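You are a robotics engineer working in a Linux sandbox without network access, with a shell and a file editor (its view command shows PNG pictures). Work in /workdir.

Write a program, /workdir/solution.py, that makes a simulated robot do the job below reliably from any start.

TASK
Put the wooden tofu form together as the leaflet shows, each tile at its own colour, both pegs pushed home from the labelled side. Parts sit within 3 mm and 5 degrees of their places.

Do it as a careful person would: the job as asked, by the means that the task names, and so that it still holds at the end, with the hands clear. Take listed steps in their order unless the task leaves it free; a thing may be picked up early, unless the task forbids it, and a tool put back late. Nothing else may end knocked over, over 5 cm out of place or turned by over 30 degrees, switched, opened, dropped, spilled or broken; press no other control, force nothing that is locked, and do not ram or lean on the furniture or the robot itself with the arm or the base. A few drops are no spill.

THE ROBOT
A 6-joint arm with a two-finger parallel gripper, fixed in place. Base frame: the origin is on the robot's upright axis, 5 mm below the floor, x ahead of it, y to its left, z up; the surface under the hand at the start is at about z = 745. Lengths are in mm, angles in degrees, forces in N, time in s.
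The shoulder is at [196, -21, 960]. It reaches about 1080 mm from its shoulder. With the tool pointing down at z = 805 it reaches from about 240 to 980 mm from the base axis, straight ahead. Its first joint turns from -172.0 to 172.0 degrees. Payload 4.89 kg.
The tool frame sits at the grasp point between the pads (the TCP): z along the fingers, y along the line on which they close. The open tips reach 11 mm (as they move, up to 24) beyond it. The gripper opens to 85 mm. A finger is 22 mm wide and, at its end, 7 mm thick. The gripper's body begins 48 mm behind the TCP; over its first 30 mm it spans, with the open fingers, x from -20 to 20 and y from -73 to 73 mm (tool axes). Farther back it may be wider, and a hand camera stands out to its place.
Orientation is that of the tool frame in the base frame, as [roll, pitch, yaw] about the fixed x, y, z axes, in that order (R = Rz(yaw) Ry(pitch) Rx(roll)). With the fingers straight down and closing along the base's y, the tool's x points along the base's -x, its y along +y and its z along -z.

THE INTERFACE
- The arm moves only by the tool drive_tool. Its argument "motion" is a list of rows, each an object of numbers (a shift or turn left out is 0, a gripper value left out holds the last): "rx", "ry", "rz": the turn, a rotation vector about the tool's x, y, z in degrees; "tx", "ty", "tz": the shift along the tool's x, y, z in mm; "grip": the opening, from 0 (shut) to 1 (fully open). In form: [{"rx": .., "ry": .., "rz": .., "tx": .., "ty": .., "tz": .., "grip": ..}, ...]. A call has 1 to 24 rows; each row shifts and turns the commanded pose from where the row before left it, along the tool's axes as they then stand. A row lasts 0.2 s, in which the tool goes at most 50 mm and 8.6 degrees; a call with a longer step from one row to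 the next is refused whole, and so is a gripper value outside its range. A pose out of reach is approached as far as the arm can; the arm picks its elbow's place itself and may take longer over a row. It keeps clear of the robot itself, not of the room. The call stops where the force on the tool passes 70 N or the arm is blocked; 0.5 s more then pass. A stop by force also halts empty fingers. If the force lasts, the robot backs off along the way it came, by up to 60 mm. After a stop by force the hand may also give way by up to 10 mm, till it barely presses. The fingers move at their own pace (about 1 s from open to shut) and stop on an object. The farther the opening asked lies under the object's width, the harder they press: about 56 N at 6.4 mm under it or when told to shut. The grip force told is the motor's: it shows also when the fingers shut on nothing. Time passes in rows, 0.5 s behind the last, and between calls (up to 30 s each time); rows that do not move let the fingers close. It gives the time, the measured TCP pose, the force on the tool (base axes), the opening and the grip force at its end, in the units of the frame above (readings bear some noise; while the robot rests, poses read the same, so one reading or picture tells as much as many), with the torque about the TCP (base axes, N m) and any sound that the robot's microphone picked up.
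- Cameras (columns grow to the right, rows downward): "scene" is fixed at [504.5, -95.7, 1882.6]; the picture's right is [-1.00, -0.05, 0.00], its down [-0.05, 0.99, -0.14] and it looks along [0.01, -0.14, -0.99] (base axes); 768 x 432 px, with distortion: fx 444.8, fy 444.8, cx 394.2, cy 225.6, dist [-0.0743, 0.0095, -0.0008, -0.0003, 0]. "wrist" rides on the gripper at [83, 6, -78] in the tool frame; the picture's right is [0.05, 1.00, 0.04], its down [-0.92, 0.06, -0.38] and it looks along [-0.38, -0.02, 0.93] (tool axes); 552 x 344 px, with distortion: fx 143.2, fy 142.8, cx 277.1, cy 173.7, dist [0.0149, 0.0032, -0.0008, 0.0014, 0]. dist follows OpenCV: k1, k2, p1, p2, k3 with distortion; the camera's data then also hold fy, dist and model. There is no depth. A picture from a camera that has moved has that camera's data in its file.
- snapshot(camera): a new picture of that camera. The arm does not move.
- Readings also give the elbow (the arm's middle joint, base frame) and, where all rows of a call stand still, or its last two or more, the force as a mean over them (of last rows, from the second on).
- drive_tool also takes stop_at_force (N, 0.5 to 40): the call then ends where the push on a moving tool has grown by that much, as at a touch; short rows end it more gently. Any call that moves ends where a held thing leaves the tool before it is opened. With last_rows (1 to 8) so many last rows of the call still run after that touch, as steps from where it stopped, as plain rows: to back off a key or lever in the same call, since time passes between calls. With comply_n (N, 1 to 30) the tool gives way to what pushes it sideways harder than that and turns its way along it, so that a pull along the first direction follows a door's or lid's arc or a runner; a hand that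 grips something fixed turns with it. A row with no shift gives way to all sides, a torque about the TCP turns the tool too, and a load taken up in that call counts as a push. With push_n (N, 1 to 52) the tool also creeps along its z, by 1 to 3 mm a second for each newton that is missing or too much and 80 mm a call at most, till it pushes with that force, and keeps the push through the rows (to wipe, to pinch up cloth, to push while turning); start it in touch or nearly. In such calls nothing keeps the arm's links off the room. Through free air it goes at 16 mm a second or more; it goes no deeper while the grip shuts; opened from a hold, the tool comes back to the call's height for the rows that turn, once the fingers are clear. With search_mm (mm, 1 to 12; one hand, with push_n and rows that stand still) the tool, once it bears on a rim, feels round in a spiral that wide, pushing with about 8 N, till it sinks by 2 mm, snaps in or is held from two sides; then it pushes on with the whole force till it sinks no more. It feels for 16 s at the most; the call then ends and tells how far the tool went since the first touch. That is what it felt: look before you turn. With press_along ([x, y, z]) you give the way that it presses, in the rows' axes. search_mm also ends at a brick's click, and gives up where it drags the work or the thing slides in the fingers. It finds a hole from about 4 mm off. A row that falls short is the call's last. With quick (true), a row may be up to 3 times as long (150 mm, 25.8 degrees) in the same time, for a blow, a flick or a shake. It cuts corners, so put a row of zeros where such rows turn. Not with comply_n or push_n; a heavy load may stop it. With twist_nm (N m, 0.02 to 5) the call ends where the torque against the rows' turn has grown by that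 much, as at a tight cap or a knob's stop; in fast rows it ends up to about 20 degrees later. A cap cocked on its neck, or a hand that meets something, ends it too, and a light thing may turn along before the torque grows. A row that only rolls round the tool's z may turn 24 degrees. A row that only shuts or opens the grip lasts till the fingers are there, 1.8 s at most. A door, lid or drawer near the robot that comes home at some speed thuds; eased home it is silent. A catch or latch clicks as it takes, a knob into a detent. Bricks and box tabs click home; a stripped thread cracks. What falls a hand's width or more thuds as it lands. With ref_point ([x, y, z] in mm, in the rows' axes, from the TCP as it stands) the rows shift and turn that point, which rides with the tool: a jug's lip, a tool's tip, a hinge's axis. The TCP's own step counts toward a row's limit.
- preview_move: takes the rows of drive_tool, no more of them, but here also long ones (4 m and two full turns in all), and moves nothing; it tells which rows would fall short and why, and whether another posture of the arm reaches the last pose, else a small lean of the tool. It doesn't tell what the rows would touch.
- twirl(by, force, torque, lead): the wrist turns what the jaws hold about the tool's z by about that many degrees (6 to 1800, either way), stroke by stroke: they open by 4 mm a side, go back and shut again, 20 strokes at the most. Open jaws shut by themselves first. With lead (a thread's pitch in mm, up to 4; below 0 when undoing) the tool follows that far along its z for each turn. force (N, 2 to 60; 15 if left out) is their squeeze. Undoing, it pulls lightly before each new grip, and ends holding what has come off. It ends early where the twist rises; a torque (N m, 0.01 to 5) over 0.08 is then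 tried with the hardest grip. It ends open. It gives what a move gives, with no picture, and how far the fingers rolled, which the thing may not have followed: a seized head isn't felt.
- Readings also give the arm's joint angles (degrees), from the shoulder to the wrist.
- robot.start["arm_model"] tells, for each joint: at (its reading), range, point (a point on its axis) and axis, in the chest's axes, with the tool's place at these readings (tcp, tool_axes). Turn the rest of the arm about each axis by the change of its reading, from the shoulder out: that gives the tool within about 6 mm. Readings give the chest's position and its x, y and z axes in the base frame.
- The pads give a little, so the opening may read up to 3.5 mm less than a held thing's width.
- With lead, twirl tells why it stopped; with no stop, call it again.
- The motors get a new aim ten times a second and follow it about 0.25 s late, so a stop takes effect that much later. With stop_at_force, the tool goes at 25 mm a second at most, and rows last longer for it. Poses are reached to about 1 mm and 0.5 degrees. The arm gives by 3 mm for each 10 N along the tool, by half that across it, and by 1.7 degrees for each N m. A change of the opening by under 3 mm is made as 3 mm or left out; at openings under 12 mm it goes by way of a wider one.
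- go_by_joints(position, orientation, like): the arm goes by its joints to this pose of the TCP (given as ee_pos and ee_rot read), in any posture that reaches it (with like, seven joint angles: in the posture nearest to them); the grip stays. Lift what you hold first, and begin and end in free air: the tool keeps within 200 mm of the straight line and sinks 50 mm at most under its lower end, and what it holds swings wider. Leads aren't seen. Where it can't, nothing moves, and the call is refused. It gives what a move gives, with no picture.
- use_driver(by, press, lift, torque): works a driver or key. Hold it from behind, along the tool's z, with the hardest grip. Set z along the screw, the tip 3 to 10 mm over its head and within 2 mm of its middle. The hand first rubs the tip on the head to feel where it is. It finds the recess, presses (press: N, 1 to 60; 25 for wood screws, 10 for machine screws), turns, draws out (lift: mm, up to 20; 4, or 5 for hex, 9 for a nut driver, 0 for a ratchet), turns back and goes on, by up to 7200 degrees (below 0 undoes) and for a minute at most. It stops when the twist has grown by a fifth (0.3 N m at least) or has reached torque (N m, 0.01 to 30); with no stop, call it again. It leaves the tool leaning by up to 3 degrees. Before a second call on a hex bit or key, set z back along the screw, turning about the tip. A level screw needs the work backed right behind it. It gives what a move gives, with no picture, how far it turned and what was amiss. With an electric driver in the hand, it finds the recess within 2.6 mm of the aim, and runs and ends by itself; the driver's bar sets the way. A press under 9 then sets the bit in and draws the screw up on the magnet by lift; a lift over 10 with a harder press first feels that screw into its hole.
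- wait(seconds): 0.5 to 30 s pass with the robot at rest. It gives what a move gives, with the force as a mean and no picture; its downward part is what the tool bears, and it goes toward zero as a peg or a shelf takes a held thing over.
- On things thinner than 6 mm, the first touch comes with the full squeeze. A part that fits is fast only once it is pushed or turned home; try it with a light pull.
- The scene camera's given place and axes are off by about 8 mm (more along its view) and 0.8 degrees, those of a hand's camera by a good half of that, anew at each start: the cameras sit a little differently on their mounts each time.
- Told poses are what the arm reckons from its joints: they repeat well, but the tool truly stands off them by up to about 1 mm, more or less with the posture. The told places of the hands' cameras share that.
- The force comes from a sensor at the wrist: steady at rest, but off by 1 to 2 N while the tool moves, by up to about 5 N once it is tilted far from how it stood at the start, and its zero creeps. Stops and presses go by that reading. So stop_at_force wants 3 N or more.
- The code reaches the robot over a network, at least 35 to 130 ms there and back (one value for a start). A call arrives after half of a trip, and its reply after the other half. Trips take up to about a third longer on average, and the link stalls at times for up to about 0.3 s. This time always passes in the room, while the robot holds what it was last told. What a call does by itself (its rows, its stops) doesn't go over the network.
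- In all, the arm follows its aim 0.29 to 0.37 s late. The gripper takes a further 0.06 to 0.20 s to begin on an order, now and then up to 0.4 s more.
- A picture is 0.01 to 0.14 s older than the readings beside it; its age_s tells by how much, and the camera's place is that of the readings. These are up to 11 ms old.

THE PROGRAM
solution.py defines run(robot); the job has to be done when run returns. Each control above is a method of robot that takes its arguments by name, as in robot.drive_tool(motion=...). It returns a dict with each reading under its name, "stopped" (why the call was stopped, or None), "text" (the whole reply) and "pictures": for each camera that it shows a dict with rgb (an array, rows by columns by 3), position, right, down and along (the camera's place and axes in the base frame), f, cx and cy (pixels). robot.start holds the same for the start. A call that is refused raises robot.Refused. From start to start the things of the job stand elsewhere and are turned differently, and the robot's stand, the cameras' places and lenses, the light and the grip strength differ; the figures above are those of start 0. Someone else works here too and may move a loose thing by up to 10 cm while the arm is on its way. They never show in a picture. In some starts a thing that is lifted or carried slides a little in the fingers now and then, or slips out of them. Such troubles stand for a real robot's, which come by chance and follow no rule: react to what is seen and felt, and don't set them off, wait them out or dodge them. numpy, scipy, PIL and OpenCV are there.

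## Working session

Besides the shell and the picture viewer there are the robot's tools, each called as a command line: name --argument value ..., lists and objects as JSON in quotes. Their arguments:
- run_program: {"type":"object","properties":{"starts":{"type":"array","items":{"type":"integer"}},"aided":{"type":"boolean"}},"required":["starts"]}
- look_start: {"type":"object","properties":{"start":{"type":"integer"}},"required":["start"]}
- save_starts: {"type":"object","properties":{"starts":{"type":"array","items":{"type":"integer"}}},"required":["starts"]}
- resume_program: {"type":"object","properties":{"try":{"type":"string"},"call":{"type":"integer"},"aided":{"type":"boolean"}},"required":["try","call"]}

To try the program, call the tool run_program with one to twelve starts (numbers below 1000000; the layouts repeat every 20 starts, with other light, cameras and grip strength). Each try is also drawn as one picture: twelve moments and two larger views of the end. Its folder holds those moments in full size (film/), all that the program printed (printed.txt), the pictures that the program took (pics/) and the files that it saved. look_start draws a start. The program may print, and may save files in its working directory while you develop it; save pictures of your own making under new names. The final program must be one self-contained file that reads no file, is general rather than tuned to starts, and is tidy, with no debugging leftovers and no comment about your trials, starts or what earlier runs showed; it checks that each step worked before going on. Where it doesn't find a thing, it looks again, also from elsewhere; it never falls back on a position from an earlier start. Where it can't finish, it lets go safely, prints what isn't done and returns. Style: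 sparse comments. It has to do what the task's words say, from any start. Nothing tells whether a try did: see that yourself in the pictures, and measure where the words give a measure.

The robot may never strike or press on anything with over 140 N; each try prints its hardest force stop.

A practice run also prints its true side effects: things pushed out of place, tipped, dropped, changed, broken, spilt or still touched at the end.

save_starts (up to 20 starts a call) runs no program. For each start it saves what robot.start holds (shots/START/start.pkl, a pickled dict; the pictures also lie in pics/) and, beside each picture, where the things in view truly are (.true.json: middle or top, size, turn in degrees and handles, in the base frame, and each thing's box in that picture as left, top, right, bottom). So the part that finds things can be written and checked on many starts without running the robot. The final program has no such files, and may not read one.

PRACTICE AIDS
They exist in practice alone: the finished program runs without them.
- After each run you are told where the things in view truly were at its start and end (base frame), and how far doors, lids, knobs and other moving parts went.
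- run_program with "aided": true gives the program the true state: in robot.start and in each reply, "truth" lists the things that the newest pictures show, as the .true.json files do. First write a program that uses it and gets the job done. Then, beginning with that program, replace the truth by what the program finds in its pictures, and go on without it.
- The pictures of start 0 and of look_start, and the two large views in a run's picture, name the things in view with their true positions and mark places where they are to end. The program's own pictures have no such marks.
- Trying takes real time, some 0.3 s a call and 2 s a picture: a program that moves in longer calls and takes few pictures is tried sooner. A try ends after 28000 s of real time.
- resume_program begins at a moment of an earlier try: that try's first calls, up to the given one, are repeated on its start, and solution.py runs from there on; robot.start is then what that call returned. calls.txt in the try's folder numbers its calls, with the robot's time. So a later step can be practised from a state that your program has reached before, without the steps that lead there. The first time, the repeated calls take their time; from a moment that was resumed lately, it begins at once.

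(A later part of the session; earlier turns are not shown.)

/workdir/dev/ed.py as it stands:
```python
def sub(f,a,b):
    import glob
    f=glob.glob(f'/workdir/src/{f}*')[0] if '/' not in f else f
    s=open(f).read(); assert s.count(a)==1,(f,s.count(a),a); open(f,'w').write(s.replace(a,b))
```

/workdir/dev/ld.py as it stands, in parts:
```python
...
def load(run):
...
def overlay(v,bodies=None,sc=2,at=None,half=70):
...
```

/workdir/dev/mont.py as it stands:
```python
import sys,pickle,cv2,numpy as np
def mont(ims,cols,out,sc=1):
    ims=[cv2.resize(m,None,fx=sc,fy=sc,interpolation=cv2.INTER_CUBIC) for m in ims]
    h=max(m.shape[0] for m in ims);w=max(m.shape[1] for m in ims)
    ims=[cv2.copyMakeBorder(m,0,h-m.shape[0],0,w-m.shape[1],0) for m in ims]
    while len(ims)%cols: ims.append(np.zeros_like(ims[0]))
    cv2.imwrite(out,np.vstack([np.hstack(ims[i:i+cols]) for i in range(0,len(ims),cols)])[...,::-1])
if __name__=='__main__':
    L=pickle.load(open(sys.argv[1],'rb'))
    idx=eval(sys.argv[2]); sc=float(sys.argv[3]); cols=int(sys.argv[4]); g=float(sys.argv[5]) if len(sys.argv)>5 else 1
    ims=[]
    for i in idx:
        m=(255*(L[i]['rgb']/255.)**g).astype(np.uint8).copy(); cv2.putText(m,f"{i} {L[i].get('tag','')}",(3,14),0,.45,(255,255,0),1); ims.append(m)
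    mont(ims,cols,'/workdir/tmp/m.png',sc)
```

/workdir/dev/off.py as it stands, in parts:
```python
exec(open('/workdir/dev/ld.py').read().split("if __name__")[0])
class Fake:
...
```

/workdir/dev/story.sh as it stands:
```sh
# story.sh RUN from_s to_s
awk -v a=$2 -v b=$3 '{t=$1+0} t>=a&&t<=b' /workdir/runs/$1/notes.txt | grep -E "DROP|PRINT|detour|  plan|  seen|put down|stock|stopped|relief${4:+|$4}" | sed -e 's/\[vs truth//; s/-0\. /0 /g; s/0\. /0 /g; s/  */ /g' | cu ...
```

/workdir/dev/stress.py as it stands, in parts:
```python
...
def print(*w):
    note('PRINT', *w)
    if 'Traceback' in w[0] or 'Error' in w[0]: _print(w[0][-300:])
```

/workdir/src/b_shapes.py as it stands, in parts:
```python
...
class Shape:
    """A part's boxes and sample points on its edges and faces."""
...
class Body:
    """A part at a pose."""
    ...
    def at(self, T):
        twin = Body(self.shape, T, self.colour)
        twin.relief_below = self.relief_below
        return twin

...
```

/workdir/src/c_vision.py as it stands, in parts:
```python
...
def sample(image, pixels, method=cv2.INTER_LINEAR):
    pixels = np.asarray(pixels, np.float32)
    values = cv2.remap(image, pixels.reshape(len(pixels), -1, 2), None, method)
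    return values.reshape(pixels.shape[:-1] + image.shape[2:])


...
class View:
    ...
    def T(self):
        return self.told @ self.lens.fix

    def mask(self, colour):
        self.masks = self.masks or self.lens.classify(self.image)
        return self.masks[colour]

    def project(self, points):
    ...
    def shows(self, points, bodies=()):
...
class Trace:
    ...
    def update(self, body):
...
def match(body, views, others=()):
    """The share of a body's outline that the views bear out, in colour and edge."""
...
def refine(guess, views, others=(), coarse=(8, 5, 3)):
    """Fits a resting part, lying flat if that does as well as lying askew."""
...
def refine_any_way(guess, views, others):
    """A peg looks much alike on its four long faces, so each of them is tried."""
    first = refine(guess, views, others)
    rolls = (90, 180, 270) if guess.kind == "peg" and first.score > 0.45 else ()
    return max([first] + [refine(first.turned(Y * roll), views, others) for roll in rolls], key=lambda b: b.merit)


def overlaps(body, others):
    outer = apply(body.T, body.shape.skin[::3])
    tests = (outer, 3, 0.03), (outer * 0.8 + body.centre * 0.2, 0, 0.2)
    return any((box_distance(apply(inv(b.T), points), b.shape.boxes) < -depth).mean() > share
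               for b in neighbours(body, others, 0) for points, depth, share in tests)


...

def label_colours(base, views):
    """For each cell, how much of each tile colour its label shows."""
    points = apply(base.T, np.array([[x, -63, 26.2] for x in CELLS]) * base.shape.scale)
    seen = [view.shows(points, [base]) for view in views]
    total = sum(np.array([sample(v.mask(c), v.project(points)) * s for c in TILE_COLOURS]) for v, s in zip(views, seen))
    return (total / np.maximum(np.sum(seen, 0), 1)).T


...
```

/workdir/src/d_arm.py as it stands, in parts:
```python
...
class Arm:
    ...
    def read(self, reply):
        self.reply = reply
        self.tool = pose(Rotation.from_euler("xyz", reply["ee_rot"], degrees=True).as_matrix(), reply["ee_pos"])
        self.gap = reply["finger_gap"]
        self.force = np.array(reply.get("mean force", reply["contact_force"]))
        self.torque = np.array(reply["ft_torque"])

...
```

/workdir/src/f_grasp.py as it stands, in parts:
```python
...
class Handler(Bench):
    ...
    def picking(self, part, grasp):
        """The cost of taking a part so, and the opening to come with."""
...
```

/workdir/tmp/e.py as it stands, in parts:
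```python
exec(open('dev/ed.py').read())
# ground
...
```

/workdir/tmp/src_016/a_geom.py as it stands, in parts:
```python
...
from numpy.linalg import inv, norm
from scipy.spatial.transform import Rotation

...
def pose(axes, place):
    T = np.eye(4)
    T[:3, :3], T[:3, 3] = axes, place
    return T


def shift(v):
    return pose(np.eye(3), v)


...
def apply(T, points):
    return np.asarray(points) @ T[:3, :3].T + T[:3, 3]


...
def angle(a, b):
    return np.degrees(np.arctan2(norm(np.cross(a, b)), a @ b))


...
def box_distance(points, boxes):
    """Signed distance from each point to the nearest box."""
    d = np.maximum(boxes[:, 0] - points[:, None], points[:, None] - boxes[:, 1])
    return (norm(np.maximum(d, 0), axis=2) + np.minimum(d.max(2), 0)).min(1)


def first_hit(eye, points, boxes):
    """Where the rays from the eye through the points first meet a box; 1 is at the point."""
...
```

```bash
cd /workdir; for s in 1 16; do echo == $s; W=110 sh dev/story.sh 019_start$s 0 3000 "tile$|slid|dragged|straight" | grep -v "  seen\|  plan" | head -40; done
```

```text
== 1
67s p22 stock ba97 si98 si97 cr93 cr95 cr91 cr87 bl97 bl97 bl98 pe100 pe100 ti99 ti85 ti100
84s p24 seen 0.98 [0 0 1.] 0.00 7.54 [-0.36 0.09 0.34] y-0.4 t0/0]
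84s p24 plan 0.03 25.30 [ 0 0 52.19] 0.00
141s p31 seen 0.98 [0 0 1.] 0.00 7.26 [0.31 0.12 0.05] y-0.4 t0/0]
141s p31 plan 0.04 25.30 [ 0 0 52.19] 0.00
207s p36 green tile
214s p38 seen 0.97 [ 0 0 1.] 0.00 0.50 [-0.21 0.1 0.63] y0.1 t0/0]
214s p38 plan 2.19 61.09 [ 0 0 22.93] 0.00
234s p40 relief 11.15 11.15
238s p40 DROP 10 25 0.00
243s p40 PRINT green tile: it slipped out of the fingers
243s p40 green tile
254s p44 stock False tile 0.92 [0 0 1.] [0 0.01 -0.54] y0.4 t0/0]
260s p46 seen 0.97 [ 0 0 1.] 0.00 7.63 [-0.07 -0.17 -0.24] y0.1 t0/0]
269s p50 green tile
274s p52 seen 0.95 [ 0 0 1.] 0.00 7.24 [-0.31 -0.36 -0.63] y0.0 t0/0]
274s p52 plan 2.19 61.09 [ 0 0 22.93] 0.00
300s p54 relief 8.55 8.55
341s p56 slid [-0.1 -2.21 0.26]
349s p58 red tile
355s p60 stock False bar 0.99 [ 0 0 1.] [ 0.06 -0.17 0.55] y0.3 t0/0]
355s p60 seen 1.00 [0 0 1.] 0.00 0.18 [0.89 0.16 0.31] y0.4 t0/0]
355s p60 plan 2.19 61.09 [ 0 0 22.93] 0.00
381s p62 relief 20.46 20.46
389s p62 DROP 30 31 0.00
394s p62 PRINT red tile: it slipped out of the fingers
394s p62 red tile
404s p66 stock False tile 0.88 [0 0 1.] [-0.67 -0.44 -0.01] y-1.0 t11/11]
409s p68 seen 0.90 [0 0 1.] 9.75 17.65 [-0.63 -0.18 -0.75] y0.0 t10/11]
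429s p70 slid [-0.06 1.3 0.24]
441s p74 yellow tile
448s p76 seen 0.78 [ 0 0 1.] 0.00 14.83 [ 0.35 -0.54 -0.04] y-0.4 t0/0]
459s p80 yellow tile
466s p82 seen 0.78 [0 0 1.] 0.00 14.60 [ 0.37 -0.7 -0.28] y-0.2 t0/0]
466s p82 plan 1.49 61.09 [ 0 0 25.72] 0.00
488s p84 relief 11.95 11.95
534s p90 seen 0.94 [0 0 1.] 0.00 7.28 [ 0.16 -0.56 0.29] y0.2 t0/0]
534s p90 plan 0.19 25.30 [ 0 0 44.75] 0.00
600s p97 seen 0.95 [0 0 1.] 0.00 7.78 [-0.13 -0.32 0.78] y0.1 t0/0]
600s p97 plan 0.19 25.30 [ 0 0 44.75] 0.00
== 16
71s p22 stock ba97 si97 si90 cr94 cr91 cr96 cr94 bl98 bl95 bl97 pe100 pe100 ti99 ti96 ti94
90s p24 seen 0.98 [0 0 1.] 0.00 8.12 [ 0.19 -0.54 0.31] y-0.3 t0/0]
90s p24 plan 0.21 25.90 [ 0 0 53.99] 0.00
157s p31 seen 0.99 [0 0 1.] 0.00 8.33 [-0.07 0.35 0.52] y-0.3 t0/0]
157s p31 plan 0.54 25.90 [ 0 0 53.99] 0.00
217s p36 green tile
226s p38 seen 1.00 [ 0 0 1.] 0.00 0.56 [ 0.1 -0.08 0.95] y-0.2 t0/0]
226s p38 plan 2.01 64.01 [ 0 0 22.52] 0.00
251s p40 relief 23.68 23.68
297s p42 slid [ 0.4 1.57 -0.17]
307s p44 red tile
314s p46 seen 0.99 [0 0 1.] 0.00 16.16 [-0.1 0.03 0.55] y0.0 t0/0]
314s p46 plan 2.03 64.01 [ 0 0 22.52] 0.00
334s p48 relief 11.36 11.36
375s p50 slid [-0.1 -0.85 1.03]
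386s p52 yellow tile
392s p54 seen 0.83 [0 0 1.] 14.17 3.36 [-0.29 -0.38 -0.68] y-0.3 t14/14]
392s p54 plan 1.25 64.01 [ 0 0 25.49] 0.00
418s p56 relief 23.26 23.26
423s p56 DROP 15 17 -0.00
428s p56 PRINT yellow tile: it slipped out of the fingers
428s p56 yellow tile
441s p60 stock False tile 0.96 [0 0 1.] [-0.22 -0.37 0.2 ] y-0.2 t0/0]
446s p62 seen 1.00 [0 0 1.] 0.00 19.82 [-0.16 -0.23 0.2 ] y-0.5 t0/0]
457s p66 seen 0.85 [0 0 1.] 0.01 8.00 [-0.6 -0.06 0.23] y-0.3 t0/0]
478s p68 straightened 10.00
511s p74 straightened 10.00
530s p80 seen 0.94 [0 0 1.] 0.00 8.26 [-0.9 0.2 0.49] y0.1 t0/0]
530s p80 plan 0.01 25.90 [ 0 0 46.08] 0.00
593s p87 seen 0.89 [0 0 1.] 0.01 7.77 [-0.49 -0.02 0 ] y-0.3 t0/0]
593s p87 plan 0.03 25.90 [ 0 0 46.08] 0.00
618s p88 DROP 13 14 -0.00
622s p88 PRINT cross board: it slipped out of the fingers
635s p92 stock False cross 0.87 [0 0 1.] [-0.45 0.11 -0.14] y0.2 t0/0]
641s p94 seen 0.95 [0 0 1.] 0.00 25.58 [-0.19 -0.25 -0.19] y-0.0 t0/0]
651s p98 seen 0.99 [0 0 1.] 0.00 7.80 [-0.58 -0.02 0.02] y-0.1 t0/0]
651s p98 plan 2.14 25.90 [48.64 0 46.08] 0.00
721s p105 seen 0.96 [0 0 1.] 0.00 8.40 [0.21 0.53 0.63] y0.1 t0/0]
721s p105 plan 2.18 25.90 [48.64 0 46.08] 0.00
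790s p112 seen 0.99 [0 0 1.] 0.00 0.13 [-0.78 -0.16 0.28] y0.3 t0/0]
```

```bash
cd /workdir && for s in 0 8; do echo == $s; W=140 sh dev/story.sh 019_start$s 0 3000 "slid|dragged|straight|inspect" | grep -v "  plan" | awk '{k=$3 $4 $5; if(c[k]++<4) print}' | tail -32; done
```

```text
== 0
343s p52 stock False tile 0.97 [ 0 0 1.] [ 0.09 -0.18 -1.37] y1.3 t9/170]
348s p54 seen 0.99 [ 0 0 1.] 9.61 0.57 [ 0.05 -0.23 -0.51] y1.3 t10/170]
354s p56 inspect 0.91 [-0.34 -0.21 0.14 -0.52 0.02 0.05] [ 0.78 0.26 -0.42] y0.4 t1/0]
358s p58 inspect 0.85 [ 0.37 -0.56 0.13 -0.35 0.01 0.1 ] [ 0.28 0.78 -0.36] y0.4 t0/0]
364s p60 seen 0.99 [ 0 0 1.] 9.80 1.26 [ 0.31 -0.14 0.13] y1.5 t10/170]
364s p60 plan 2.02 66.95 [ 0 0 22.07] 0.00
388s p62 relief 2.53 2.53
396s p63 relief 2.76 2.80
398s p64 relief 2.59 2.10
401s p65 relief 4.53 2.04
404s p66 relief 2.75 2.21
406s p67 relief 2.31 2.50
419s p68 put down 1.51 [ 0 0 -1.] 0.40 [0.5 0.1 1.6]
430s p70 seen 1.00 [0 0 -1.] 0.00 1.22 [ 0.08 -0.52 -158.64] y-0.7 t0/178]
430s p70 detour 6.40 66.95 [ 0 6.72 -12.43 35.18 35.18 -84.92] [(45.0), (45.0)] [0 1. 0.] [ 171.31 -583.17 769.3 ]
474s p72 put down 0.84 [0 1. 0.] 0.12 [ 1.6 -1.4 0 ]
487s p74 seen 0.85 [0 1. 0.] 0.00 1.17 [ 0.24 -0.07 0.47] y-14.4 t0/90]
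487s p74 detour 3.39 66.95 [ 0 5.47 21.64 105.7 105.7 -35.88] [(52.0), (38.0)] [0 0 1.] [ 172.5 -589.36 746.14]
527s p76 put down 2.02 [0 0 1.] 0.28 [ 1.1 -1.5 0.7]
541s p78 seen 1.00 [0 0 1.] 0.00 0.38 [ 0.8 -0.41 -0.49] y-0.1 t0/0]
541s p78 plan 2.02 66.95 [ 0 0 22.07] 0.00
561s p80 relief 12.86 12.86
601s p82 slid [-0.44 -1.96 -0.02]
611s p84 inspect 0.98 [ 0.48 0.31 -1.09 0.2 0.53 -0.39] [ 0.65 0.89 -1.41] y-0.1 t1/0]
616s p86 seen 0.96 [ 0 0 1.] 0.00 16.88 [ 0.45 0.09 -0.99] y0.2 t0/0]
616s p86 plan 1.23 66.95 [ 0 0 25.22] 0.00
639s p88 relief 15.53 15.53
643s p88 DROP 12 13 -2.17
648s p88 PRINT yellow tile: it slipped out of the fingers
873s p168 PRINT yellow tile: it was not found
1120s p256 PRINT yellow tile: it was not found
1123s p256 PRINT Not in place: yellow tile, cross board, cross board, cross board, cross board, press block, press block, press block, press
== 8
70s p22 stock ba89 si97 si97 cr92 cr90 cr88 cr88 bl100 bl97 bl99 pe100 pe99 ti98 ti95 ti100
92s p24 seen 0.98 [0 0 1.] 0.00 8.16 [0.77 0.52 0.52] y-0.0 t0/0]
92s p24 plan 0.21 25.37 [ 0 0 52.41] 0.00
147s p29 inspect 0.81 [ 0.25 -0.15 0.09 -0.2 0.05 -0.01] [0.76 0.27 0.3 ] y-0.2 t0/0]
152s p31 seen 0.97 [0 0 1.] 0.00 8.14 [0.3 0.02 0.5 ] y0.0 t0/0]
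152s p31 plan 0.20 25.37 [ 0 0 52.41] 0.00
215s p35 PRINT mould side: it slipped out of the fingers
227s p39 stock True side 0.94 [ 0 1. -0.] [0.71 0.44 0.14] y0.5 t0/90]
236s p41 seen 0.87 [0 1. -0.] 0.00 24.72 [0.66 0.52 0.33] y0.4 t0/90]
236s p41 detour 29.36 52.92 [ 0 16.9 36.55 69.28 69.28 -69.28] [(0.0), (0.0)] [0 1. 0.] [ 474.4 -235.26 745.41]
268s p42 PRINT mould side: the fingers met something beside it
276s p44 seen 0.76 [0 1. 0.] 0.00 24.94 [0.77 0.17 0.56] y-0.5 t0/90]
276s p44 PRINT mould side: there is no room to take it
291s p46 seen 0.81 [0 1. 0.] 0.00 24.54 [0.81 0.13 0.15] y-0.5 t0/90]
291s p46 PRINT mould side: there is no room to take it
305s p48 seen 0.76 [0 1. 0.] 0.00 24.98 [ 0.83 -0.05 0.59] y-0.5 t0/90]
320s p50 seen 0.81 [0 1. 0.] 0.00 24.62 [0.59 0.25 0.23] y-0.5 t0/90]
335s p52 seen 0.77 [0 1. 0.] 0.00 24.87 [ 0.84 -0.09 0.48] y-0.5 t0/90]
343s p54 seen 0.76 [0 1. 0.] 0.00 24.93 [0.79 0.04 0.55] y-0.5 t0/90]
350s p56 seen 0.76 [0 1. 0.] 0.00 24.92 [0.65 0.06 0.53] y-0.5 t0/90]
357s p58 seen 0.77 [0 1. 0.] 0.00 24.96 [0.7 0.12 0.57] y-0.5 t0/90]
379s p64 seen 0.75 [0 1. 0.] 0.00 24.98 [0.66 0.06 0.6 ] y-0.5 t0/90]
394s p68 seen 0.77 [0 1. 0.] 0.00 24.79 [0.62 0.06 0.4 ] y-0.5 t0/90]
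401s p70 seen 0.78 [0 1. 0.] 0.00 24.67 [0.74 0.14 0.28] y-0.5 t0/90]
415s p74 seen 0.78 [0 1. 0.] 0.00 24.64 [0.61 0.02 0.26] y-0.5 t0/90]
422s p76 seen 0.77 [0 1. 0.] 0.00 25.01 [0.67 0.05 0.63] y-0.5 t0/90]
433s p78 PRINT Not in place: mould side, green tile, red tile, yellow tile, cross board, cross board, cross board, cross board, press block,
```

```bash
cd /workdir && cat dev/ld.py dev/tr.py; python3 dev/tr.py 019_start0 yellow 90 91; SC=1 RAW=1 python3 dev/ld.py 019_start0 89 90 91 92
```

```text
import os;os.environ['OMP_NUM_THREADS']='1'
import sys,pickle,time,glob
sys.path.insert(0,'/workdir/dev')
exec(''.join(open(f).read() for f in sorted(glob.glob('/workdir/src/*.py'))))
np.set_printoptions(suppress=True,precision=2,linewidth=170)
from mont import mont
def load(run):
    run=sorted(glob.glob(f'/workdir/runs/{run}*'))[0]
    d=pickle.load(open(run+'/log.pkl','rb'));pics=sorted(glob.glob(run+'/pics/*_wrist.png'),key=lambda p:int(os.path.basename(p).split('_')[0]))[-len(d['log']):]
    lens=Lens();last=d['log'][-1];lens.fix,lens.white,lens.hue=last['fix'],last['white'],last['hue']
    V=[];sh={}
    def B(t):
        k=(t[0],t[3])
        if k not in sh: sh[k]=Shape(*k)
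        return Body(sh[k],t[2],t[1])
    for l,p in zip(d['log'],pics):
        l['rgb']=cv2.imread(p)[...,::-1];v=View(l,lens,l['tool'],l['gap']);v.bodies=[B(t) for t in l['bodies']];v.held=l['held'] and B(l['held']);v.truth=l['truth'];v.file=p;V.append(v)
    return V
def overlay(v,bodies=None,sc=2,at=None,half=70):
    if bodies is None: bodies=v.bodies+([v.held.at(v.tool@v.held.T)] if v.held else [])
    m=cv2.resize((255*(v.image/255.)**.7).astype(np.uint8),None,fx=sc,fy=sc,interpolation=cv2.INTER_CUBIC)
    for b in bodies:
        P=apply(b.T,b.shape.sharp+.1*(b.shape.one+b.shape.other))
        for x,y in ((v.project(P[v.shows(P,bodies)])+.5)*sc-.5).round().astype(int): m[y,x]=(0,255,255)
    if at is not None:
        x,y=np.clip(v.project(at),half,v.size-half).astype(int)*sc;m=m[y-half*sc:y+half*sc,x-half*sc:x+half*sc]
    return m
def classes(v):
    C=dict(red=(255,0,0),yellow=(255,255,0),light=(255,190,130),dark=(130,50,20),green=(0,200,0),blue=(60,120,255),black=(255,0,255),bare=(120,120,120))
    return np.clip(sum(v.mask(k)[...,None]*np.array(c) for k,c in C.items()),0,255).astype(np.uint8)
if __name__=='__main__':
    V=load(sys.argv[1]);sc=int(os.environ.get('SC',2))
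    mont([overlay(V[int(i)],[] if os.environ.get('RAW') else None,sc) for i in sys.argv[2:]],int(os.environ.get('C',2)),'/workdir/tmp/o.png',1)
# tr.py RUN name i j .. : truth in the base's frame
import sys,pickle,numpy as np
np.set_printoptions(suppress=True,precision=0)
d=pickle.load(open(f'/workdir/runs/{sys.argv[1]}/log.pkl','rb'))
for i in map(int,sys.argv[3:]):
    l=d['log'][i];T=np.linalg.inv(l['bodies'][0][2])
    print(i,[f"{T[:3,:3]@t['centre']+T[:3,3]} t{t['tilt']}" for t in l['truth'] if sys.argv[2] in t['name']])
90 ['[ 12. -24.  56.] t115']
91 ['[ 12. -24.  56.] t115']
```

View /workdir/tmp/o.png

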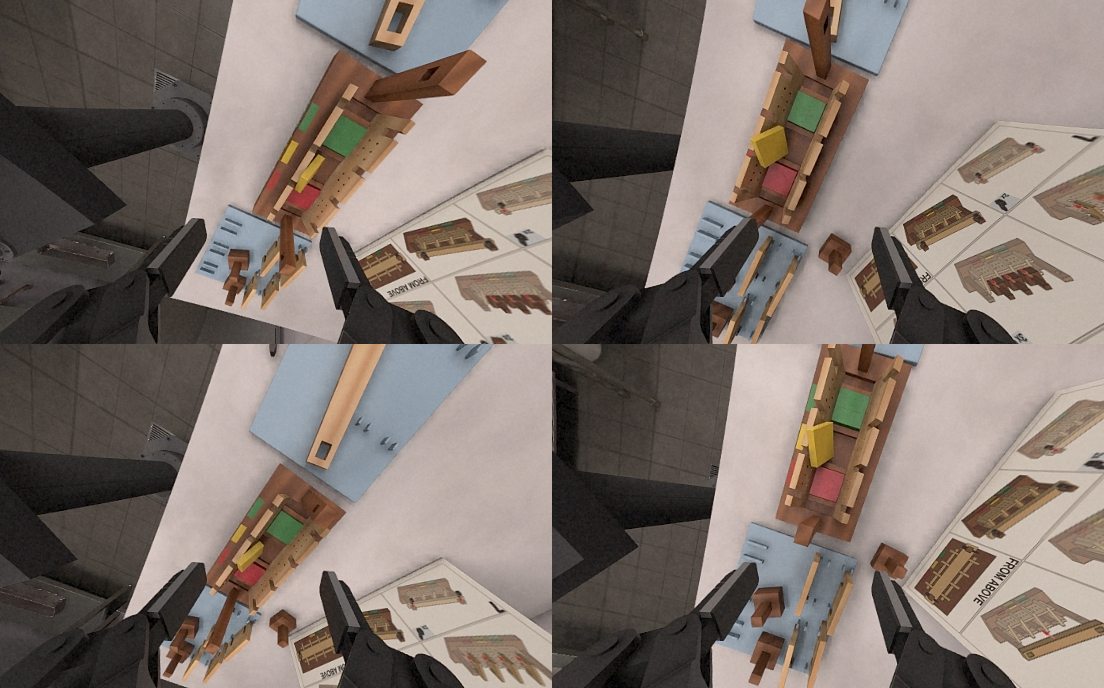

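```bash
cd /workdir
grep -c DROP runs/019*/notes.txt | tr '\n' ' '; grep -E "dragged|unfold" runs/019*/notes.txt | cut -c1-150; for s in 1 4 6 9 11 16; do echo == $s; grep -E "PRINT|DROP|detour|straightened" runs/019_start$s/notes.txt | sed -e 's/it slipped out of the fingers/slip/; s/PRINT//' | awk '{ if ($3=="detour") printf "%s %s %s; ",$1,$3,$4; else if ($3=="DROP") printf "D "; else {$2=""; printf "%s; ",$0}}'; echo; done
```

```text
runs/019_start0/notes.txt:2 runs/019_start1/notes.txt:2 runs/019_start11/notes.txt:3 runs/019_start16/notes.txt:4 runs/019_start4/notes.txt:4 runs/019_start6/notes.txt:5 runs/019_start8/notes.txt:0 runs/019_start9/notes.txt:4 runs/019_start4/notes.txt:662s p89   dragged [ 2.42 -0.09 0.27] [-0.6 -1.5 3. ]
== 1
D 243s  green tile: slip; D 394s  red tile: slip; 622s  cross board: slip; 943s  press block: slip; 1428s  The tofu form is put together.; 
== 4
D 264s  green tile: slip; 296s detour 12.51; 351s detour 4.81; D 525s  red tile: slip; D 715s  yellow tile: slip; 762s  straightened 9.60; D 1566s  locking peg: slip; 1714s  locking peg: it was not found; 1960s  The tofu form is put together.; 
== 6
D 329s  green tile: slip; D 465s  red tile: slip; 593s  yellow tile: slip; D 652s  yellow tile: slip; D 845s  cross board: slip; D 1095s  press block: slip; 1660s  The tofu form is put together.; 
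== 9
D 428s  yellow tile: slip; D 555s  cross board: slip; 807s detour 7.08; 874s detour 1.79; D 1035s  press block: slip; 1183s detour 13.79; 1238s detour 1.81; D 1549s  locking peg: slip; 1567s detour 5.18; 1590s  locking peg: the fingers met something beside it; 1598s detour 11.47; 1621s  locking peg: the fingers met something beside it; 1629s detour 12.94; 1681s detour 6.17; 1832s  The tofu form is put together.; 
== 11
D 125s  mould side: slip; 144s detour 1.66; D 366s  green tile: slip; D 532s  red tile: slip; 688s  yellow tile: slip; 1032s  cross board: the fingers met something beside it; 1041s detour 10.83; 1075s  cross board: the fingers didn't close on it; 1082s detour 12.26; 1137s detour 3.25; 1272s  press block: it is no longer where it was; 1815s  The tofu form is put together.; 
== 16
D 428s  yellow tile: slip; 478s  straightened 10.00; 511s  straightened 10.00; D 622s  cross board: slip; D 882s  press block: slip; 960s detour 3.27; D 1167s  locking peg: slip; 1280s detour 12.90; 1339s detour 6.83; 1497s  The tofu form is put together.; 
```

```bash
cd /workdir && ls runs | tail -3 && W=150 sh dev/story.sh 019_start4 1560 1800 | head -20; W=150 sh dev/story.sh 019_start11 990 1140 "at grasp|gap|pre-grasp" | head -24
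```

```text
019_start6
019_start8
019_start9
1562s p188 DROP 12 14 -10.11
1566s p188 PRINT locking peg: it slipped out of the fingers
1609s p204 stock True peg 0.68 [-1. 0 0.] [-454.52 -623.2 -124.51] y112.4 t4/0]
1619s p206 seen 0.07 [-1. 0 0.] 4.47 0.96 [-454.52 -623.2 -124.51] y112.4 t4/0]
1671s p224 seen 0.00 [0 0 1.] 14.16 0.53 [ 441.15 -432.56 -119.41] y-27.9 t14/0]
1704s p236 stock True peg 0.75 [0 1. -0.] [-442.98 -627.36 -95.57] y19.3 t17/0]
1714s p238 stock True peg 0.69 [ 0 0 -1.] [-258.86 -532.85 -120.5 ] y55.4 t19/0]
1714s p238 seen 0.00 [0 1. -0.] 16.86 10.16 [-442.98 -627.36 -95.57] y19.3 t17/0]
1714s p238 PRINT locking peg: it was not found
1722s p240 seen 0.03 [ 0 0 -1.] 18.75 5.70 [-258.86 -532.85 -120.5 ] y55.4 t19/0]
1754s p252 stock True peg 0.77 [0 1. 0.] [-456.28 -582.3 -106.41] y6.4 t0/0]
1765s p254 seen 0.05 [0 1. 0.] 0.00 0.72 [-456.28 -582.3 -106.41] y6.4 t0/0]
1008s p140 seen 0.88 [0 1. 0.] 30.99 7.19 [-0.29 0.1 -0.97] y-0.4 t31/59]
1008s p140 plan 6.66 16.73 [54.33 0 44.87] 15.00
1026s p141 pre-grasp 0.99 [-0.4 0.09 -1.65] y-0.4 t31/59]
1029s p141 at grasp [-0.11 22.25 -1.18 0 0 -0.18]
1029s p141 gap 16.70 9.73 0.00 [-0.2 -2.2 2.7]
1032s p141 PRINT cross board: the fingers met something beside it
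1041s p143 seen 0.96 [0 1. 0.] 29.59 7.24 [-0.2 0.07 -0.42] y0.2 t30/61]
1041s p143 detour 10.83 58.80 [ 8.17 14.15 27.35 107.13 -28.7 -20.1 ] [(28.0), (62.0)] [1. 0 0.] [ 139.08 -710.82 778.81]
1064s p144 pre-grasp 0.98 [-0.38 0.3 -0.15] y0.3 t29/61]
1069s p144 at grasp [-0.12 -0.3 -0.45 0.01 0.06 0.13]
1071s p144 gap 44.80 42.80 54.50 [-1.29 2.31 3.28]
1075s p144 PRINT cross board: the fingers didn't close on it
1082s p146 seen 0.90 [0 1. 0.] 25.15 7.57 [-0.15 -0.39 -0.77] y-0.2 t25/65]
1082s p146 detour 12.26 46.30 [ 5.06 20.56 21.4 86.48 -29.36 -29.36] [(42.0), (52.0)] [1. 0 0.] [ 149.28 -672.62 778.81]
1099s p147 pre-grasp 0.96 [-0.2 -0.25 -0.59] y-0.1 t25/65]
1104s p147 at grasp [ 0.16 0.02 -0.66 0.32 -0.11 0.17]
1106s p147 gap 42.80 42.80 54.80 [-2.41 0.6 1.08]
1126s p148 put down -0.12 [ 1. 0 0.] 0.29 [ 2.6 -2.7 1.3]
1137s p150 seen 0.95 [ 1. 0 0.] 0.00 0.30 [-0.04 -0.26 -0.88] y-41.1 t0/90]
1137s p150 detour 3.25 25.73 [ 15.71 0 44.15 -161.44 0 79.61] [(37.0), (52.0)] [0 0 1.] [ 152.09 -693.83 730.18]
```

```bash
cd /workdir && W=150 sh dev/story.sh 019_start4 1766 1900 | head -8; python3 dev/tr.py 019_start4 peg 189 192 260; SC=1 python3 dev/ld.py 019_start4 189 190 191 192
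```

```text
1823s p270 stock False peg 0.92 [0 0 1.] [-0.68 -0.68 0 ] y-0.1 t0/0]
1828s p272 seen 0.94 [0 0 1.] 0.00 127.07 [-0.01 -0.14 1.52] y-0.0 t0/0]
1828s p272 plan 3.07 31.51 [ 0 -28.56 26.31] 15.00
189 ['[-124.    1.  112.] t2', '[125.   5. 134.] t0']
192 ['[-124.    1.  112.] t2', '[125.   5. 134.] t0']
260 ['[-124.    1.  112.] t2', '[124.   5. 134.] t0']
```

```bash
cd /workdir && python3 - <<'E'
exec(open('dev/ed.py').read())
sub('c','''def label_colours(base, views):''','''def detect_tumbled(views, model, spot, known):
    """A part that leans any way round near a spot on the table, from the space that shows its colour in all views."""
    cell, size = 4.0, np.array([110, 110, 42])
    origin = spot - cell * size * [0.5, 0.5, 0]
    grid = origin + cell * np.moveaxis(np.indices(size), 0, -1)
    coloured = np.array([sample(v.mask(model.colour), v.project(grid)) > 0.4 for v in views])
    cells = np.argwhere(coloured.sum(0)[1:-1, 1:-1, 1:-1] > 1) + 1
    points, votes = origin + cell * cells, 0
    for view, shown in zip(views, coloured):
        eye, unexplained = view.T[:3, 3], True
        for b in (b for b in known if b.colour == model.colour):
            unexplained &= first_hit(apply(inv(b.T), eye), apply(inv(b.T), points), b.shape.boxes + [[-1], [1]]) == np.inf
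        votes += view.shows(points, known) * np.where(shown[tuple(cells.T)], unexplained, -2)
    for b in known:
        votes[box_distance(apply(inv(b.T), points), b.shape.boxes) < -1] = -1
    space = np.full(size, -1, np.int8)
    space[tuple(cells.T)] = votes.clip(-1, 3)
    if (votes > 1).sum() < 10:
        return None
    random = np.random.default_rng(0)
    middles = random.choice(cells[votes > 1], 250)
    probes = (random.choice(model.shape.skin, 60) - model.shape.centre) * 0.9 / cell
    guesses = []
    for axes in Rotation.from_quat(random.normal(size=(2500, 4))).as_matrix():
        places = (middles[:, None] + (probes @ axes.T).round().astype(int)).clip(0, size - 1)
        scores = space[tuple(places.T)].mean(0)
        guesses.append((scores.max(), pose(axes, origin + cell * middles[scores.argmax()]) @ shift(-model.shape.centre)))
    fits = [refine(model.at(T), views, known) for _, T in sorted(guesses, key=lambda g: -g[0])[:30]]
    fits = [refine_any_way(b, views, known) for b in sorted(fits, key=lambda b: -b.merit)[:6]]
    return max((b for b in fits if b.score > 0.66 and not overlaps(b, known)), key=lambda b: b.merit, default=None)


def label_colours(base, views):''')
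E
cat > dev/t9.py <<'E'
# any-pose finder on the pictures after each slip
exec(open('/workdir/dev/ld.py').read().split("if __name__")[0])
import re
for run in sys.argv[1:]:
    V=load(run)
    for l in open(f'/workdir/runs/{run}/notes.txt'):
        m=re.match(r'\d+s p(\d+) PRINT (\w+) (\w+): it slipped',l)
        if not m: continue
        i=int(m[1]);kind={'board':'cross'}.get(m[3],m[3]);views=V[i+1:i+5]
        if len(views)<4: continue
        known=views[-1].bodies;base=known[0]
        model=Body(Shape(kind,base.shape.scale),np.eye(4),m[2] if kind=='tile' else None)
        tr=[t for v in views for t in v.truth if kind in t['name'] and (kind!='tile' or m[2] in t['name']) and 'board' not in t['name'].replace('cross board','') and not any(b.kind==kind and norm(b.centre-t['centre'])<8 for b in known)]
        A=sum(np.eye(3)-np.outer(v.T[:3,2],v.T[:3,2]) for v in views);spot=np.mean([v.T[:3,3]+v.T[:3,2]*(base.foot-v.T[2,3])/v.T[2,2] for v in views],0)
        t=time.time();b=detect_tumbled(views,model,spot,known)
        print(run[:3]+run[9:],i,kind,tr[-1]['tilt'] if tr else 'unseen',b and (round(float(b.score),2),round(float(norm(b.centre-tr[-1]['centre'])),1) if tr else '?',round(angle(b.T[:3,2],Z))),round(time.time()-t),flush=True)
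        for v in views: v.masks=None
    del V,views
E
python3 dev/t9.py 019_start{0,4,6,8,9,11,16} | paste - - -
```

```text
0190 48 tile 170 (0.97, 1.4, 9) 3	0190 88 tile 115 None 4	0194 40 tile 90 (1.0, 0.7, 90) 3
0194 70 tile 0 (1.0, 1.1, 0) 4	0194 97 tile 0 (0.97, 1.1, 0) 3	0194 188 peg 0 None 4
0196 63 tile 0 (0.99, 0.6, 0) 4	0196 85 tile 7 (0.98, 1.1, 7) 4	0196 106 tile 0 (0.96, 0.8, 0) 3
0196 120 tile 0 (0.92, 0.7, 0) 3	0196 148 cross 0 (0.97, 0.5, 0) 5	0196 176 block 0 (0.99, 433.7, 0) 4
0198 35 side 90 (0.95, 0.8, 90) 5	0199 56 tile 0 (0.91, 1.4, 0) 3	0199 77 cross 90 (0.97, 1.2, 90) 5
0199 126 block 113 (0.99, 1.0, 113) 4	0199 181 peg 90 None 6	01911 25 side 0 (0.9, 1.2, 0) 6
01911 53 tile 14 (0.98, 1.2, 13) 4	01911 77 tile 0 (0.99, 0.6, 0) 3	01911 99 tile 0 (0.91, 0.9, 0) 3
01916 56 tile 0 (0.96, 0.5, 0) 3	01916 88 cross 0 (0.75, 282.3, 67) 3	01916 120 block 90 (0.99, 0.7, 90) 4
01916 152 peg 90 None 4		
```

```bash
cd /workdir && cat > tmp/a.py <<'E'
exec(open('/workdir/dev/ld.py').read().split("if __name__")[0])
import inspect
src=open('/workdir/src/c_vision.py').read();src=src[src.index('def detect_tumbled'):src.index('def label_colours')]
src=src.replace("    return max((b","    globals().update(L=dict(locals()))\n    return max((b");exec(src)
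run,i,kind,col=sys.argv[1],int(sys.argv[2]),sys.argv[3],(sys.argv[4:] or [None])[0]
V=load(run);views=V[i+1:i+5];known=views[-1].bodies;base=known[0]
model=Body(Shape(kind,base.shape.scale),np.eye(4),col)
spot=np.mean([v.T[:3,3]+v.T[:3,2]*(base.foot-v.T[2,3])/v.T[2,2] for v in views],0)
print(detect_tumbled(views,model,spot,known))
tr=[t for v in views for t in v.truth if (col or kind) in t['name']]
print(np.bincount(L['votes'].clip(0)))
for b in L['fits']: print(round(b.score,2),round(b.merit,2),overlaps(b,known),round(min(norm(b.centre-t['centre']) for t in tr),1),round(angle(b.T[:3,2],Z)))
b=L['fits'][0]
mont([overlay(v,[b]+known,4,np.array(tr[-1]['centre']),35) for v in views],4,'/workdir/tmp/o.png',1)
E
python3 tmp/a.py 019_start0 88 tile yellow
```

```text
None
[3987  244  230  241  185]
0.98 1.94 True 0.7 66
0.98 1.94 True 0.7 66
0.98 1.94 True 0.7 66
0.98 1.94 True 0.7 66
0.98 1.94 True 0.7 114
0.98 1.94 True 0.7 66
```

```bash
cd /workdir && python3 - <<'E'
exec(open('dev/ed.py').read())
sub('c','''    space[tuple(cells.T)] = votes.clip(-1, 3)
    if (votes > 1).sum() < 10:
        return None
    random = np.random.default_rng(0)
    middles = random.choice(cells[votes > 1], 250)
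''','''    space[tuple(cells.T)] = votes.clip(-1, 3)
    lumps, _ = ndimage.label(space > 1)
    for number, extent in enumerate(ndimage.find_objects(lumps), 1):
        if max(lumps[extent].shape[:2]) * cell > norm(model.shape.size) + 40 and model.colour == "black":
            space[lumps == number] = 0
    if (space > 1).sum() < 10:
        return None
    random = np.random.default_rng(0)
    middles = random.choice(np.argwhere(space > 1), 250)
''')
sub('c','''    return max((b for b in fits if b.score > 0.66 and not overlaps(b, known)), key=lambda b: b.merit, default=None)
''','''    fits = [b for b in fits if b.score > 0.7 and not overlaps(b, [k for k in known if k.kind == b.kind or b.score < 0.85])]
    return max(fits, key=lambda b: b.merit, default=None)
''')
sub('a',"from scipy.spatial","from scipy import ndimage\nfrom scipy.spatial")
E
python3 tmp/a.py 019_start9 181 peg | head -4;python3 tmp/a.py 019_start16 152 peg | head -4; python3 tmp/a.py 019_start4 188 peg | head -4; python3 dev/t9.py 017_start{0,1,4,9,16} | paste - - -
```

```text
<__main__.Body object at 0x7fd9f1a2f150>
<__main__.Body object at 0x7f5e6a358650>
<__main__.Body object at 0x7ff6ec5305d0>
0170 40 tile 0 (0.97, 1.3, 0) 4	0170 248 tile 0 (0.99, 1.6, 0) 3	0170 458 tile 0 (0.75, 1.7, 35) 3
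0170 662 cross 0 (0.82, 273.7, 99) 5	0170 680 cross 58 (0.79, 196.4, 48) 5	0171 25 side 90 (0.84, 0.6, 90) 6
0171 48 side 90 (0.98, 0.6, 90) 7	0171 59 side 90 (0.84, 0.8, 90) 6	0171 83 tile 0 (0.95, 0.6, 0) 4
0171 99 tile 180 (0.98, 0.9, 0) 3	0171 113 tile 180 (1.0, 161.1, 0) 3	0171 134 tile 1 (0.94, 282.2, 0) 4
0171 142 tile 180 (0.97, 0.2, 0) 4	0171 159 tile 34 (0.96, 0.4, 34) 3	0171 167 tile 9 (0.96, 0.6, 8) 4
0171 209 cross 0 None 4	0171 230 cross 102 (0.92, 0.6, 102) 3	0174 40 tile 11 (0.97, 0.3, 12) 3
0174 75 tile 10 (0.77, 1.1, 9) 4	0174 91 tile 0 (0.99, 0.9, 0) 4	0174 106 cross 90 (0.95, 1.1, 90) 5
0179 40 tile 0 (0.81, 23.1, 91) 2	0179 56 tile 0 (0.97, 1.2, 0) 4	0179 73 tile 0 (0.94, 1.4, 0) 3
0179 107 cross 43 (0.82, 276.6, 103) 5	01716 40 tile 92 (0.85, 1.0, 88) 3	01716 100 tile 10 (0.97, 0.3, 11) 4
01716 134 tile 0 (0.98, 0.5, 0) 4	01716 248 cross 90 (0.86, 0.5, 90) 5	01716 273 cross 90 (0.98, 0.5, 90) 4
01716 329 bar 4 (0.96, 0.6, 4) 7	01716 357 peg 0 (1.0, 1.2, 0) 11	Traceback (most recent call last):
  File "/workdir/tmp/a.py", line 11, in <module>
    print(np.bincount(L['votes'].clip(0)))
                      ^
NameError: name 'L' is not defined
Traceback (most recent call last):
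  File "/workdir/tmp/a.py", line 11, in <module>
    print(np.bincount(L['votes'].clip(0)))
                      ^
NameError: name 'L' is not defined
Traceback (most recent call last):
  File "/workdir/tmp/a.py", line 11, in <module>
    print(np.bincount(L['votes'].clip(0)))
                      ^
NameError: name 'L' is not defined
```

```bash
cd /workdir && sed -i 's/src.replace("    return max((b","    globals().update(L=dict(locals()))\\n    return max((b")/src.replace("    fits = [b for b in fits if","    globals().update(L=dict(locals()))\\n    fits = [b for b in fits if")/' tmp/a.py && python3 tmp/a.py 019_start9 181 peg | sed -n 3p;python3 tmp/a.py 019_start16 152 peg | sed -n 3p; python3 tmp/a.py 019_start4 188 peg | sed -n 3p; python3 tmp/a.py 017_start0 680 cross | sed -n 2,4p;  sed -i 's/^mont.*/mont([overlay(v,[b]+known,1) for v in views],2,"\/workdir\/tmp\/o.png",1)/' tmp/a.py; python3 tmp/a.py 017_start9 107 cross
```

```text
0.99 1.92 False 1.0 91
1.0 1.92 False 0.7 90
0.92 1.73 False 0.9 0
[51258  2442   675   789  4968]
0.76 1.34 False 196.7 49
0.79 1.37 False 196.4 48
<__main__.Body object at 0x7fcad8a47550>
[37356  2018  1788   725  1825]
0.82 1.49 False 259.4 103
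0.59 1.22 False 256.2 97
0.72 1.38 False 262.4 81
0.72 1.33 False 259.7 90
0.64 1.27 False 240.2 102
0.61 1.15 False 265.8 96
```

View /workdir/tmp/o.png

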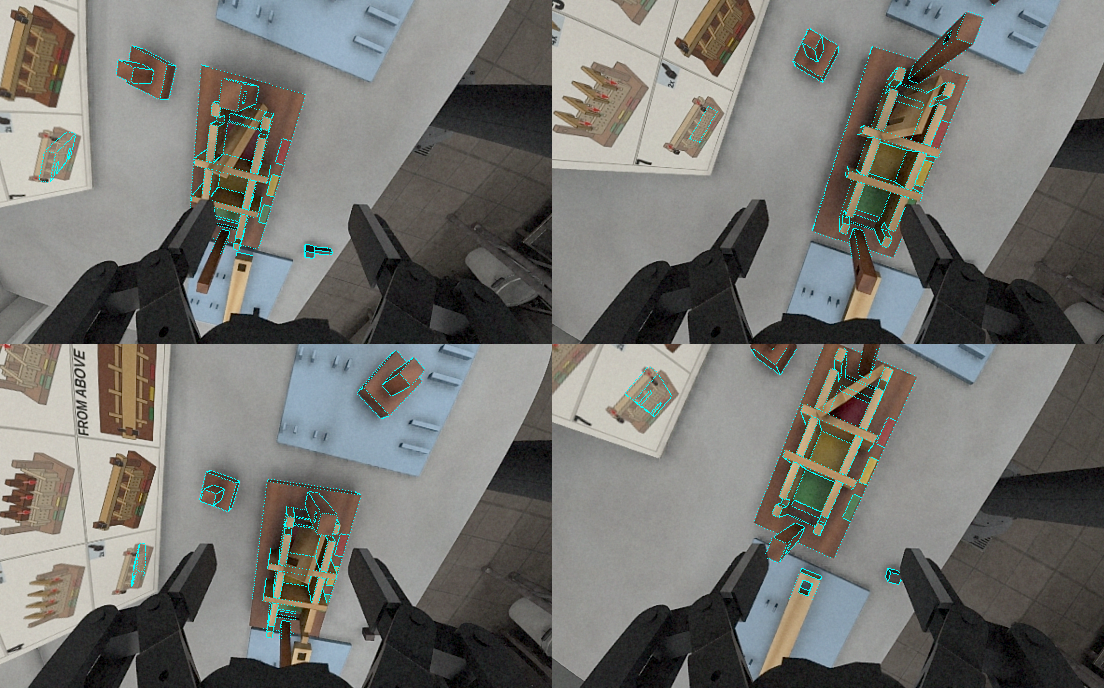

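```bash
cd /workdir && python3 - <<'E'
s=open('src/c_vision.py').read()
a,b=s.index('def detect_tumbled'),s.index('def label_colours')
s=s[:a]+'''def colour_votes(views, colour, grid, known):
    """For points near known bodies, how many views show the colour there with no known body to account for it."""
    coloured = np.array([sample(v.mask(colour), v.project(grid)) > 0.4 for v in views])
    likely = np.pad(coloured.sum(0)[1:-1, 1:-1, 1:-1] > 1, 1)
    points, votes = grid[likely], 0
    for view, shown in zip(views, coloured):
        eye, unexplained = view.T[:3, 3], True
        for b in (b for b in known if b.colour == colour):
            unexplained &= first_hit(apply(inv(b.T), eye), apply(inv(b.T), points), b.shape.boxes + [[-1], [1]]) == np.inf
        votes += view.shows(points, known) * np.where(shown[likely], unexplained, -2)
    distance = np.min([box_distance(apply(inv(b.T), points), b.shape.boxes) for b in known], 0)
    space = np.full(likely.shape, -1, np.int8)
    space[likely] = np.where(distance < -1, -1, votes.clip(-1, np.where(distance < 35, 3, 1)))
    return space


def detect_tumbled(views, model, spot, known):
    """A part that leans any way round on known bodies near a spot on the table, or None."""
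    cell, size = 4.0, np.array([110, 110, 42])
    origin = spot - cell * size * [0.5, 0.5, 0]
    space = colour_votes(views, model.colour, origin + cell * np.moveaxis(np.indices(size), 0, -1), known)
    lumps, _ = ndimage.label(space > 1)
    volumes = np.bincount(lumps[lumps > 0])
    random = np.random.default_rng(0)
    probes = (random.choice(model.shape.skin, 60) - model.shape.centre) * 0.9 / cell
    fits = []
    for lump in (n for n in np.argsort(-volumes)[:4] if volumes[n] > 8):
        middles = random.choice(np.argwhere(lumps == lump), 200) + random.integers(-1, 2, (200, 3))
        guesses = []
        for axes in Rotation.from_quat(random.normal(size=(2500, 4))).as_matrix():
            places = (middles[:, None] + (probes @ axes.T).round().astype(int)).clip(0, size - 1)
            scores = space[tuple(places.T)].mean(0)
            guesses.append((scores.max(), pose(axes, origin + cell * middles[scores.argmax()])))
        for _, T in sorted(guesses, key=lambda g: -g[0])[:20]:
            fits.append(refine(model.at(T @ shift(-model.shape.centre)), views, known))
    fits = [refine_any_way(b, views, known) for b in sorted(fits, key=lambda b: -b.merit)[:6]]
    fits = [b for b in fits if b.score > 0.7 and not overlaps(b, [k for k in known if k.kind == b.kind or b.score < 0.85])]
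    return max(fits, key=lambda b: b.merit, default=None)


'''+s[b:]
open('src/c_vision.py','w').write(s)
E
(python3 dev/t9.py 017_start{0,1,9,16} > tmp/x1.txt 2>&1 & python3 dev/t9.py 019_start{0,4,8,9,16} > tmp/x2.txt 2>&1; wait); cat tmp/x1.txt tmp/x2.txt | paste - - -
```

```text
0170 40 tile 0 (0.97, 1.3, 0) 5	0170 248 tile 0 (0.88, 132.9, 87) 2	0170 458 tile 0 None 2
0170 662 cross 0 (0.88, 1.2, 0) 6	0170 680 cross 58 (0.96, 1.0, 58) 5	0171 25 side 90 (0.84, 0.6, 90) 4
0171 48 side 90 None 1	0171 59 side 90 (0.84, 0.8, 90) 12	0171 83 tile 0 (0.95, 0.6, 0) 5
0171 99 tile 180 (0.98, 0.8, 180) 4	0171 113 tile 180 None 0	0171 134 tile 1 None 0
0171 142 tile 180 None 0	0171 159 tile 34 (0.96, 0.4, 34) 2	0171 167 tile 9 (0.96, 0.6, 8) 2
0171 209 cross 0 None 1	0171 230 cross 102 None 0	0179 40 tile 0 None 0
0179 56 tile 0 (0.97, 1.2, 0) 5	0179 73 tile 0 None 2	0179 107 cross 43 (0.87, 1.0, 44) 10
01716 40 tile 92 (0.85, 1.0, 92) 4	01716 100 tile 10 (0.97, 0.3, 11) 3	01716 134 tile 0 (0.98, 0.5, 0) 5
01716 248 cross 90 (0.86, 0.5, 90) 12	01716 273 cross 90 None 8	01716 329 bar 4 None 5
01716 357 peg 0 (0.72, 134.2, 96) 14	0190 48 tile 170 (0.97, 1.4, 170) 2	0190 88 tile 115 (0.98, 0.7, 66) 5
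0194 40 tile 90 None 0	0194 70 tile 0 None 3	0194 97 tile 0 None 3
0194 188 peg 0 (0.92, 0.9, 0) 13	0198 35 side 90 (0.95, 0.8, 90) 4	0199 56 tile 0 (0.91, 1.4, 0) 5
0199 77 cross 90 None 4	0199 126 block 113 None 1	0199 181 peg 90 None 14
01916 56 tile 0 (0.96, 0.5, 0) 3	01916 88 cross 0 (0.87, 0.5, 0) 11	01916 120 block 90 None 1
01916 152 peg 90 (0.71, 301.2, 76) 10		
```

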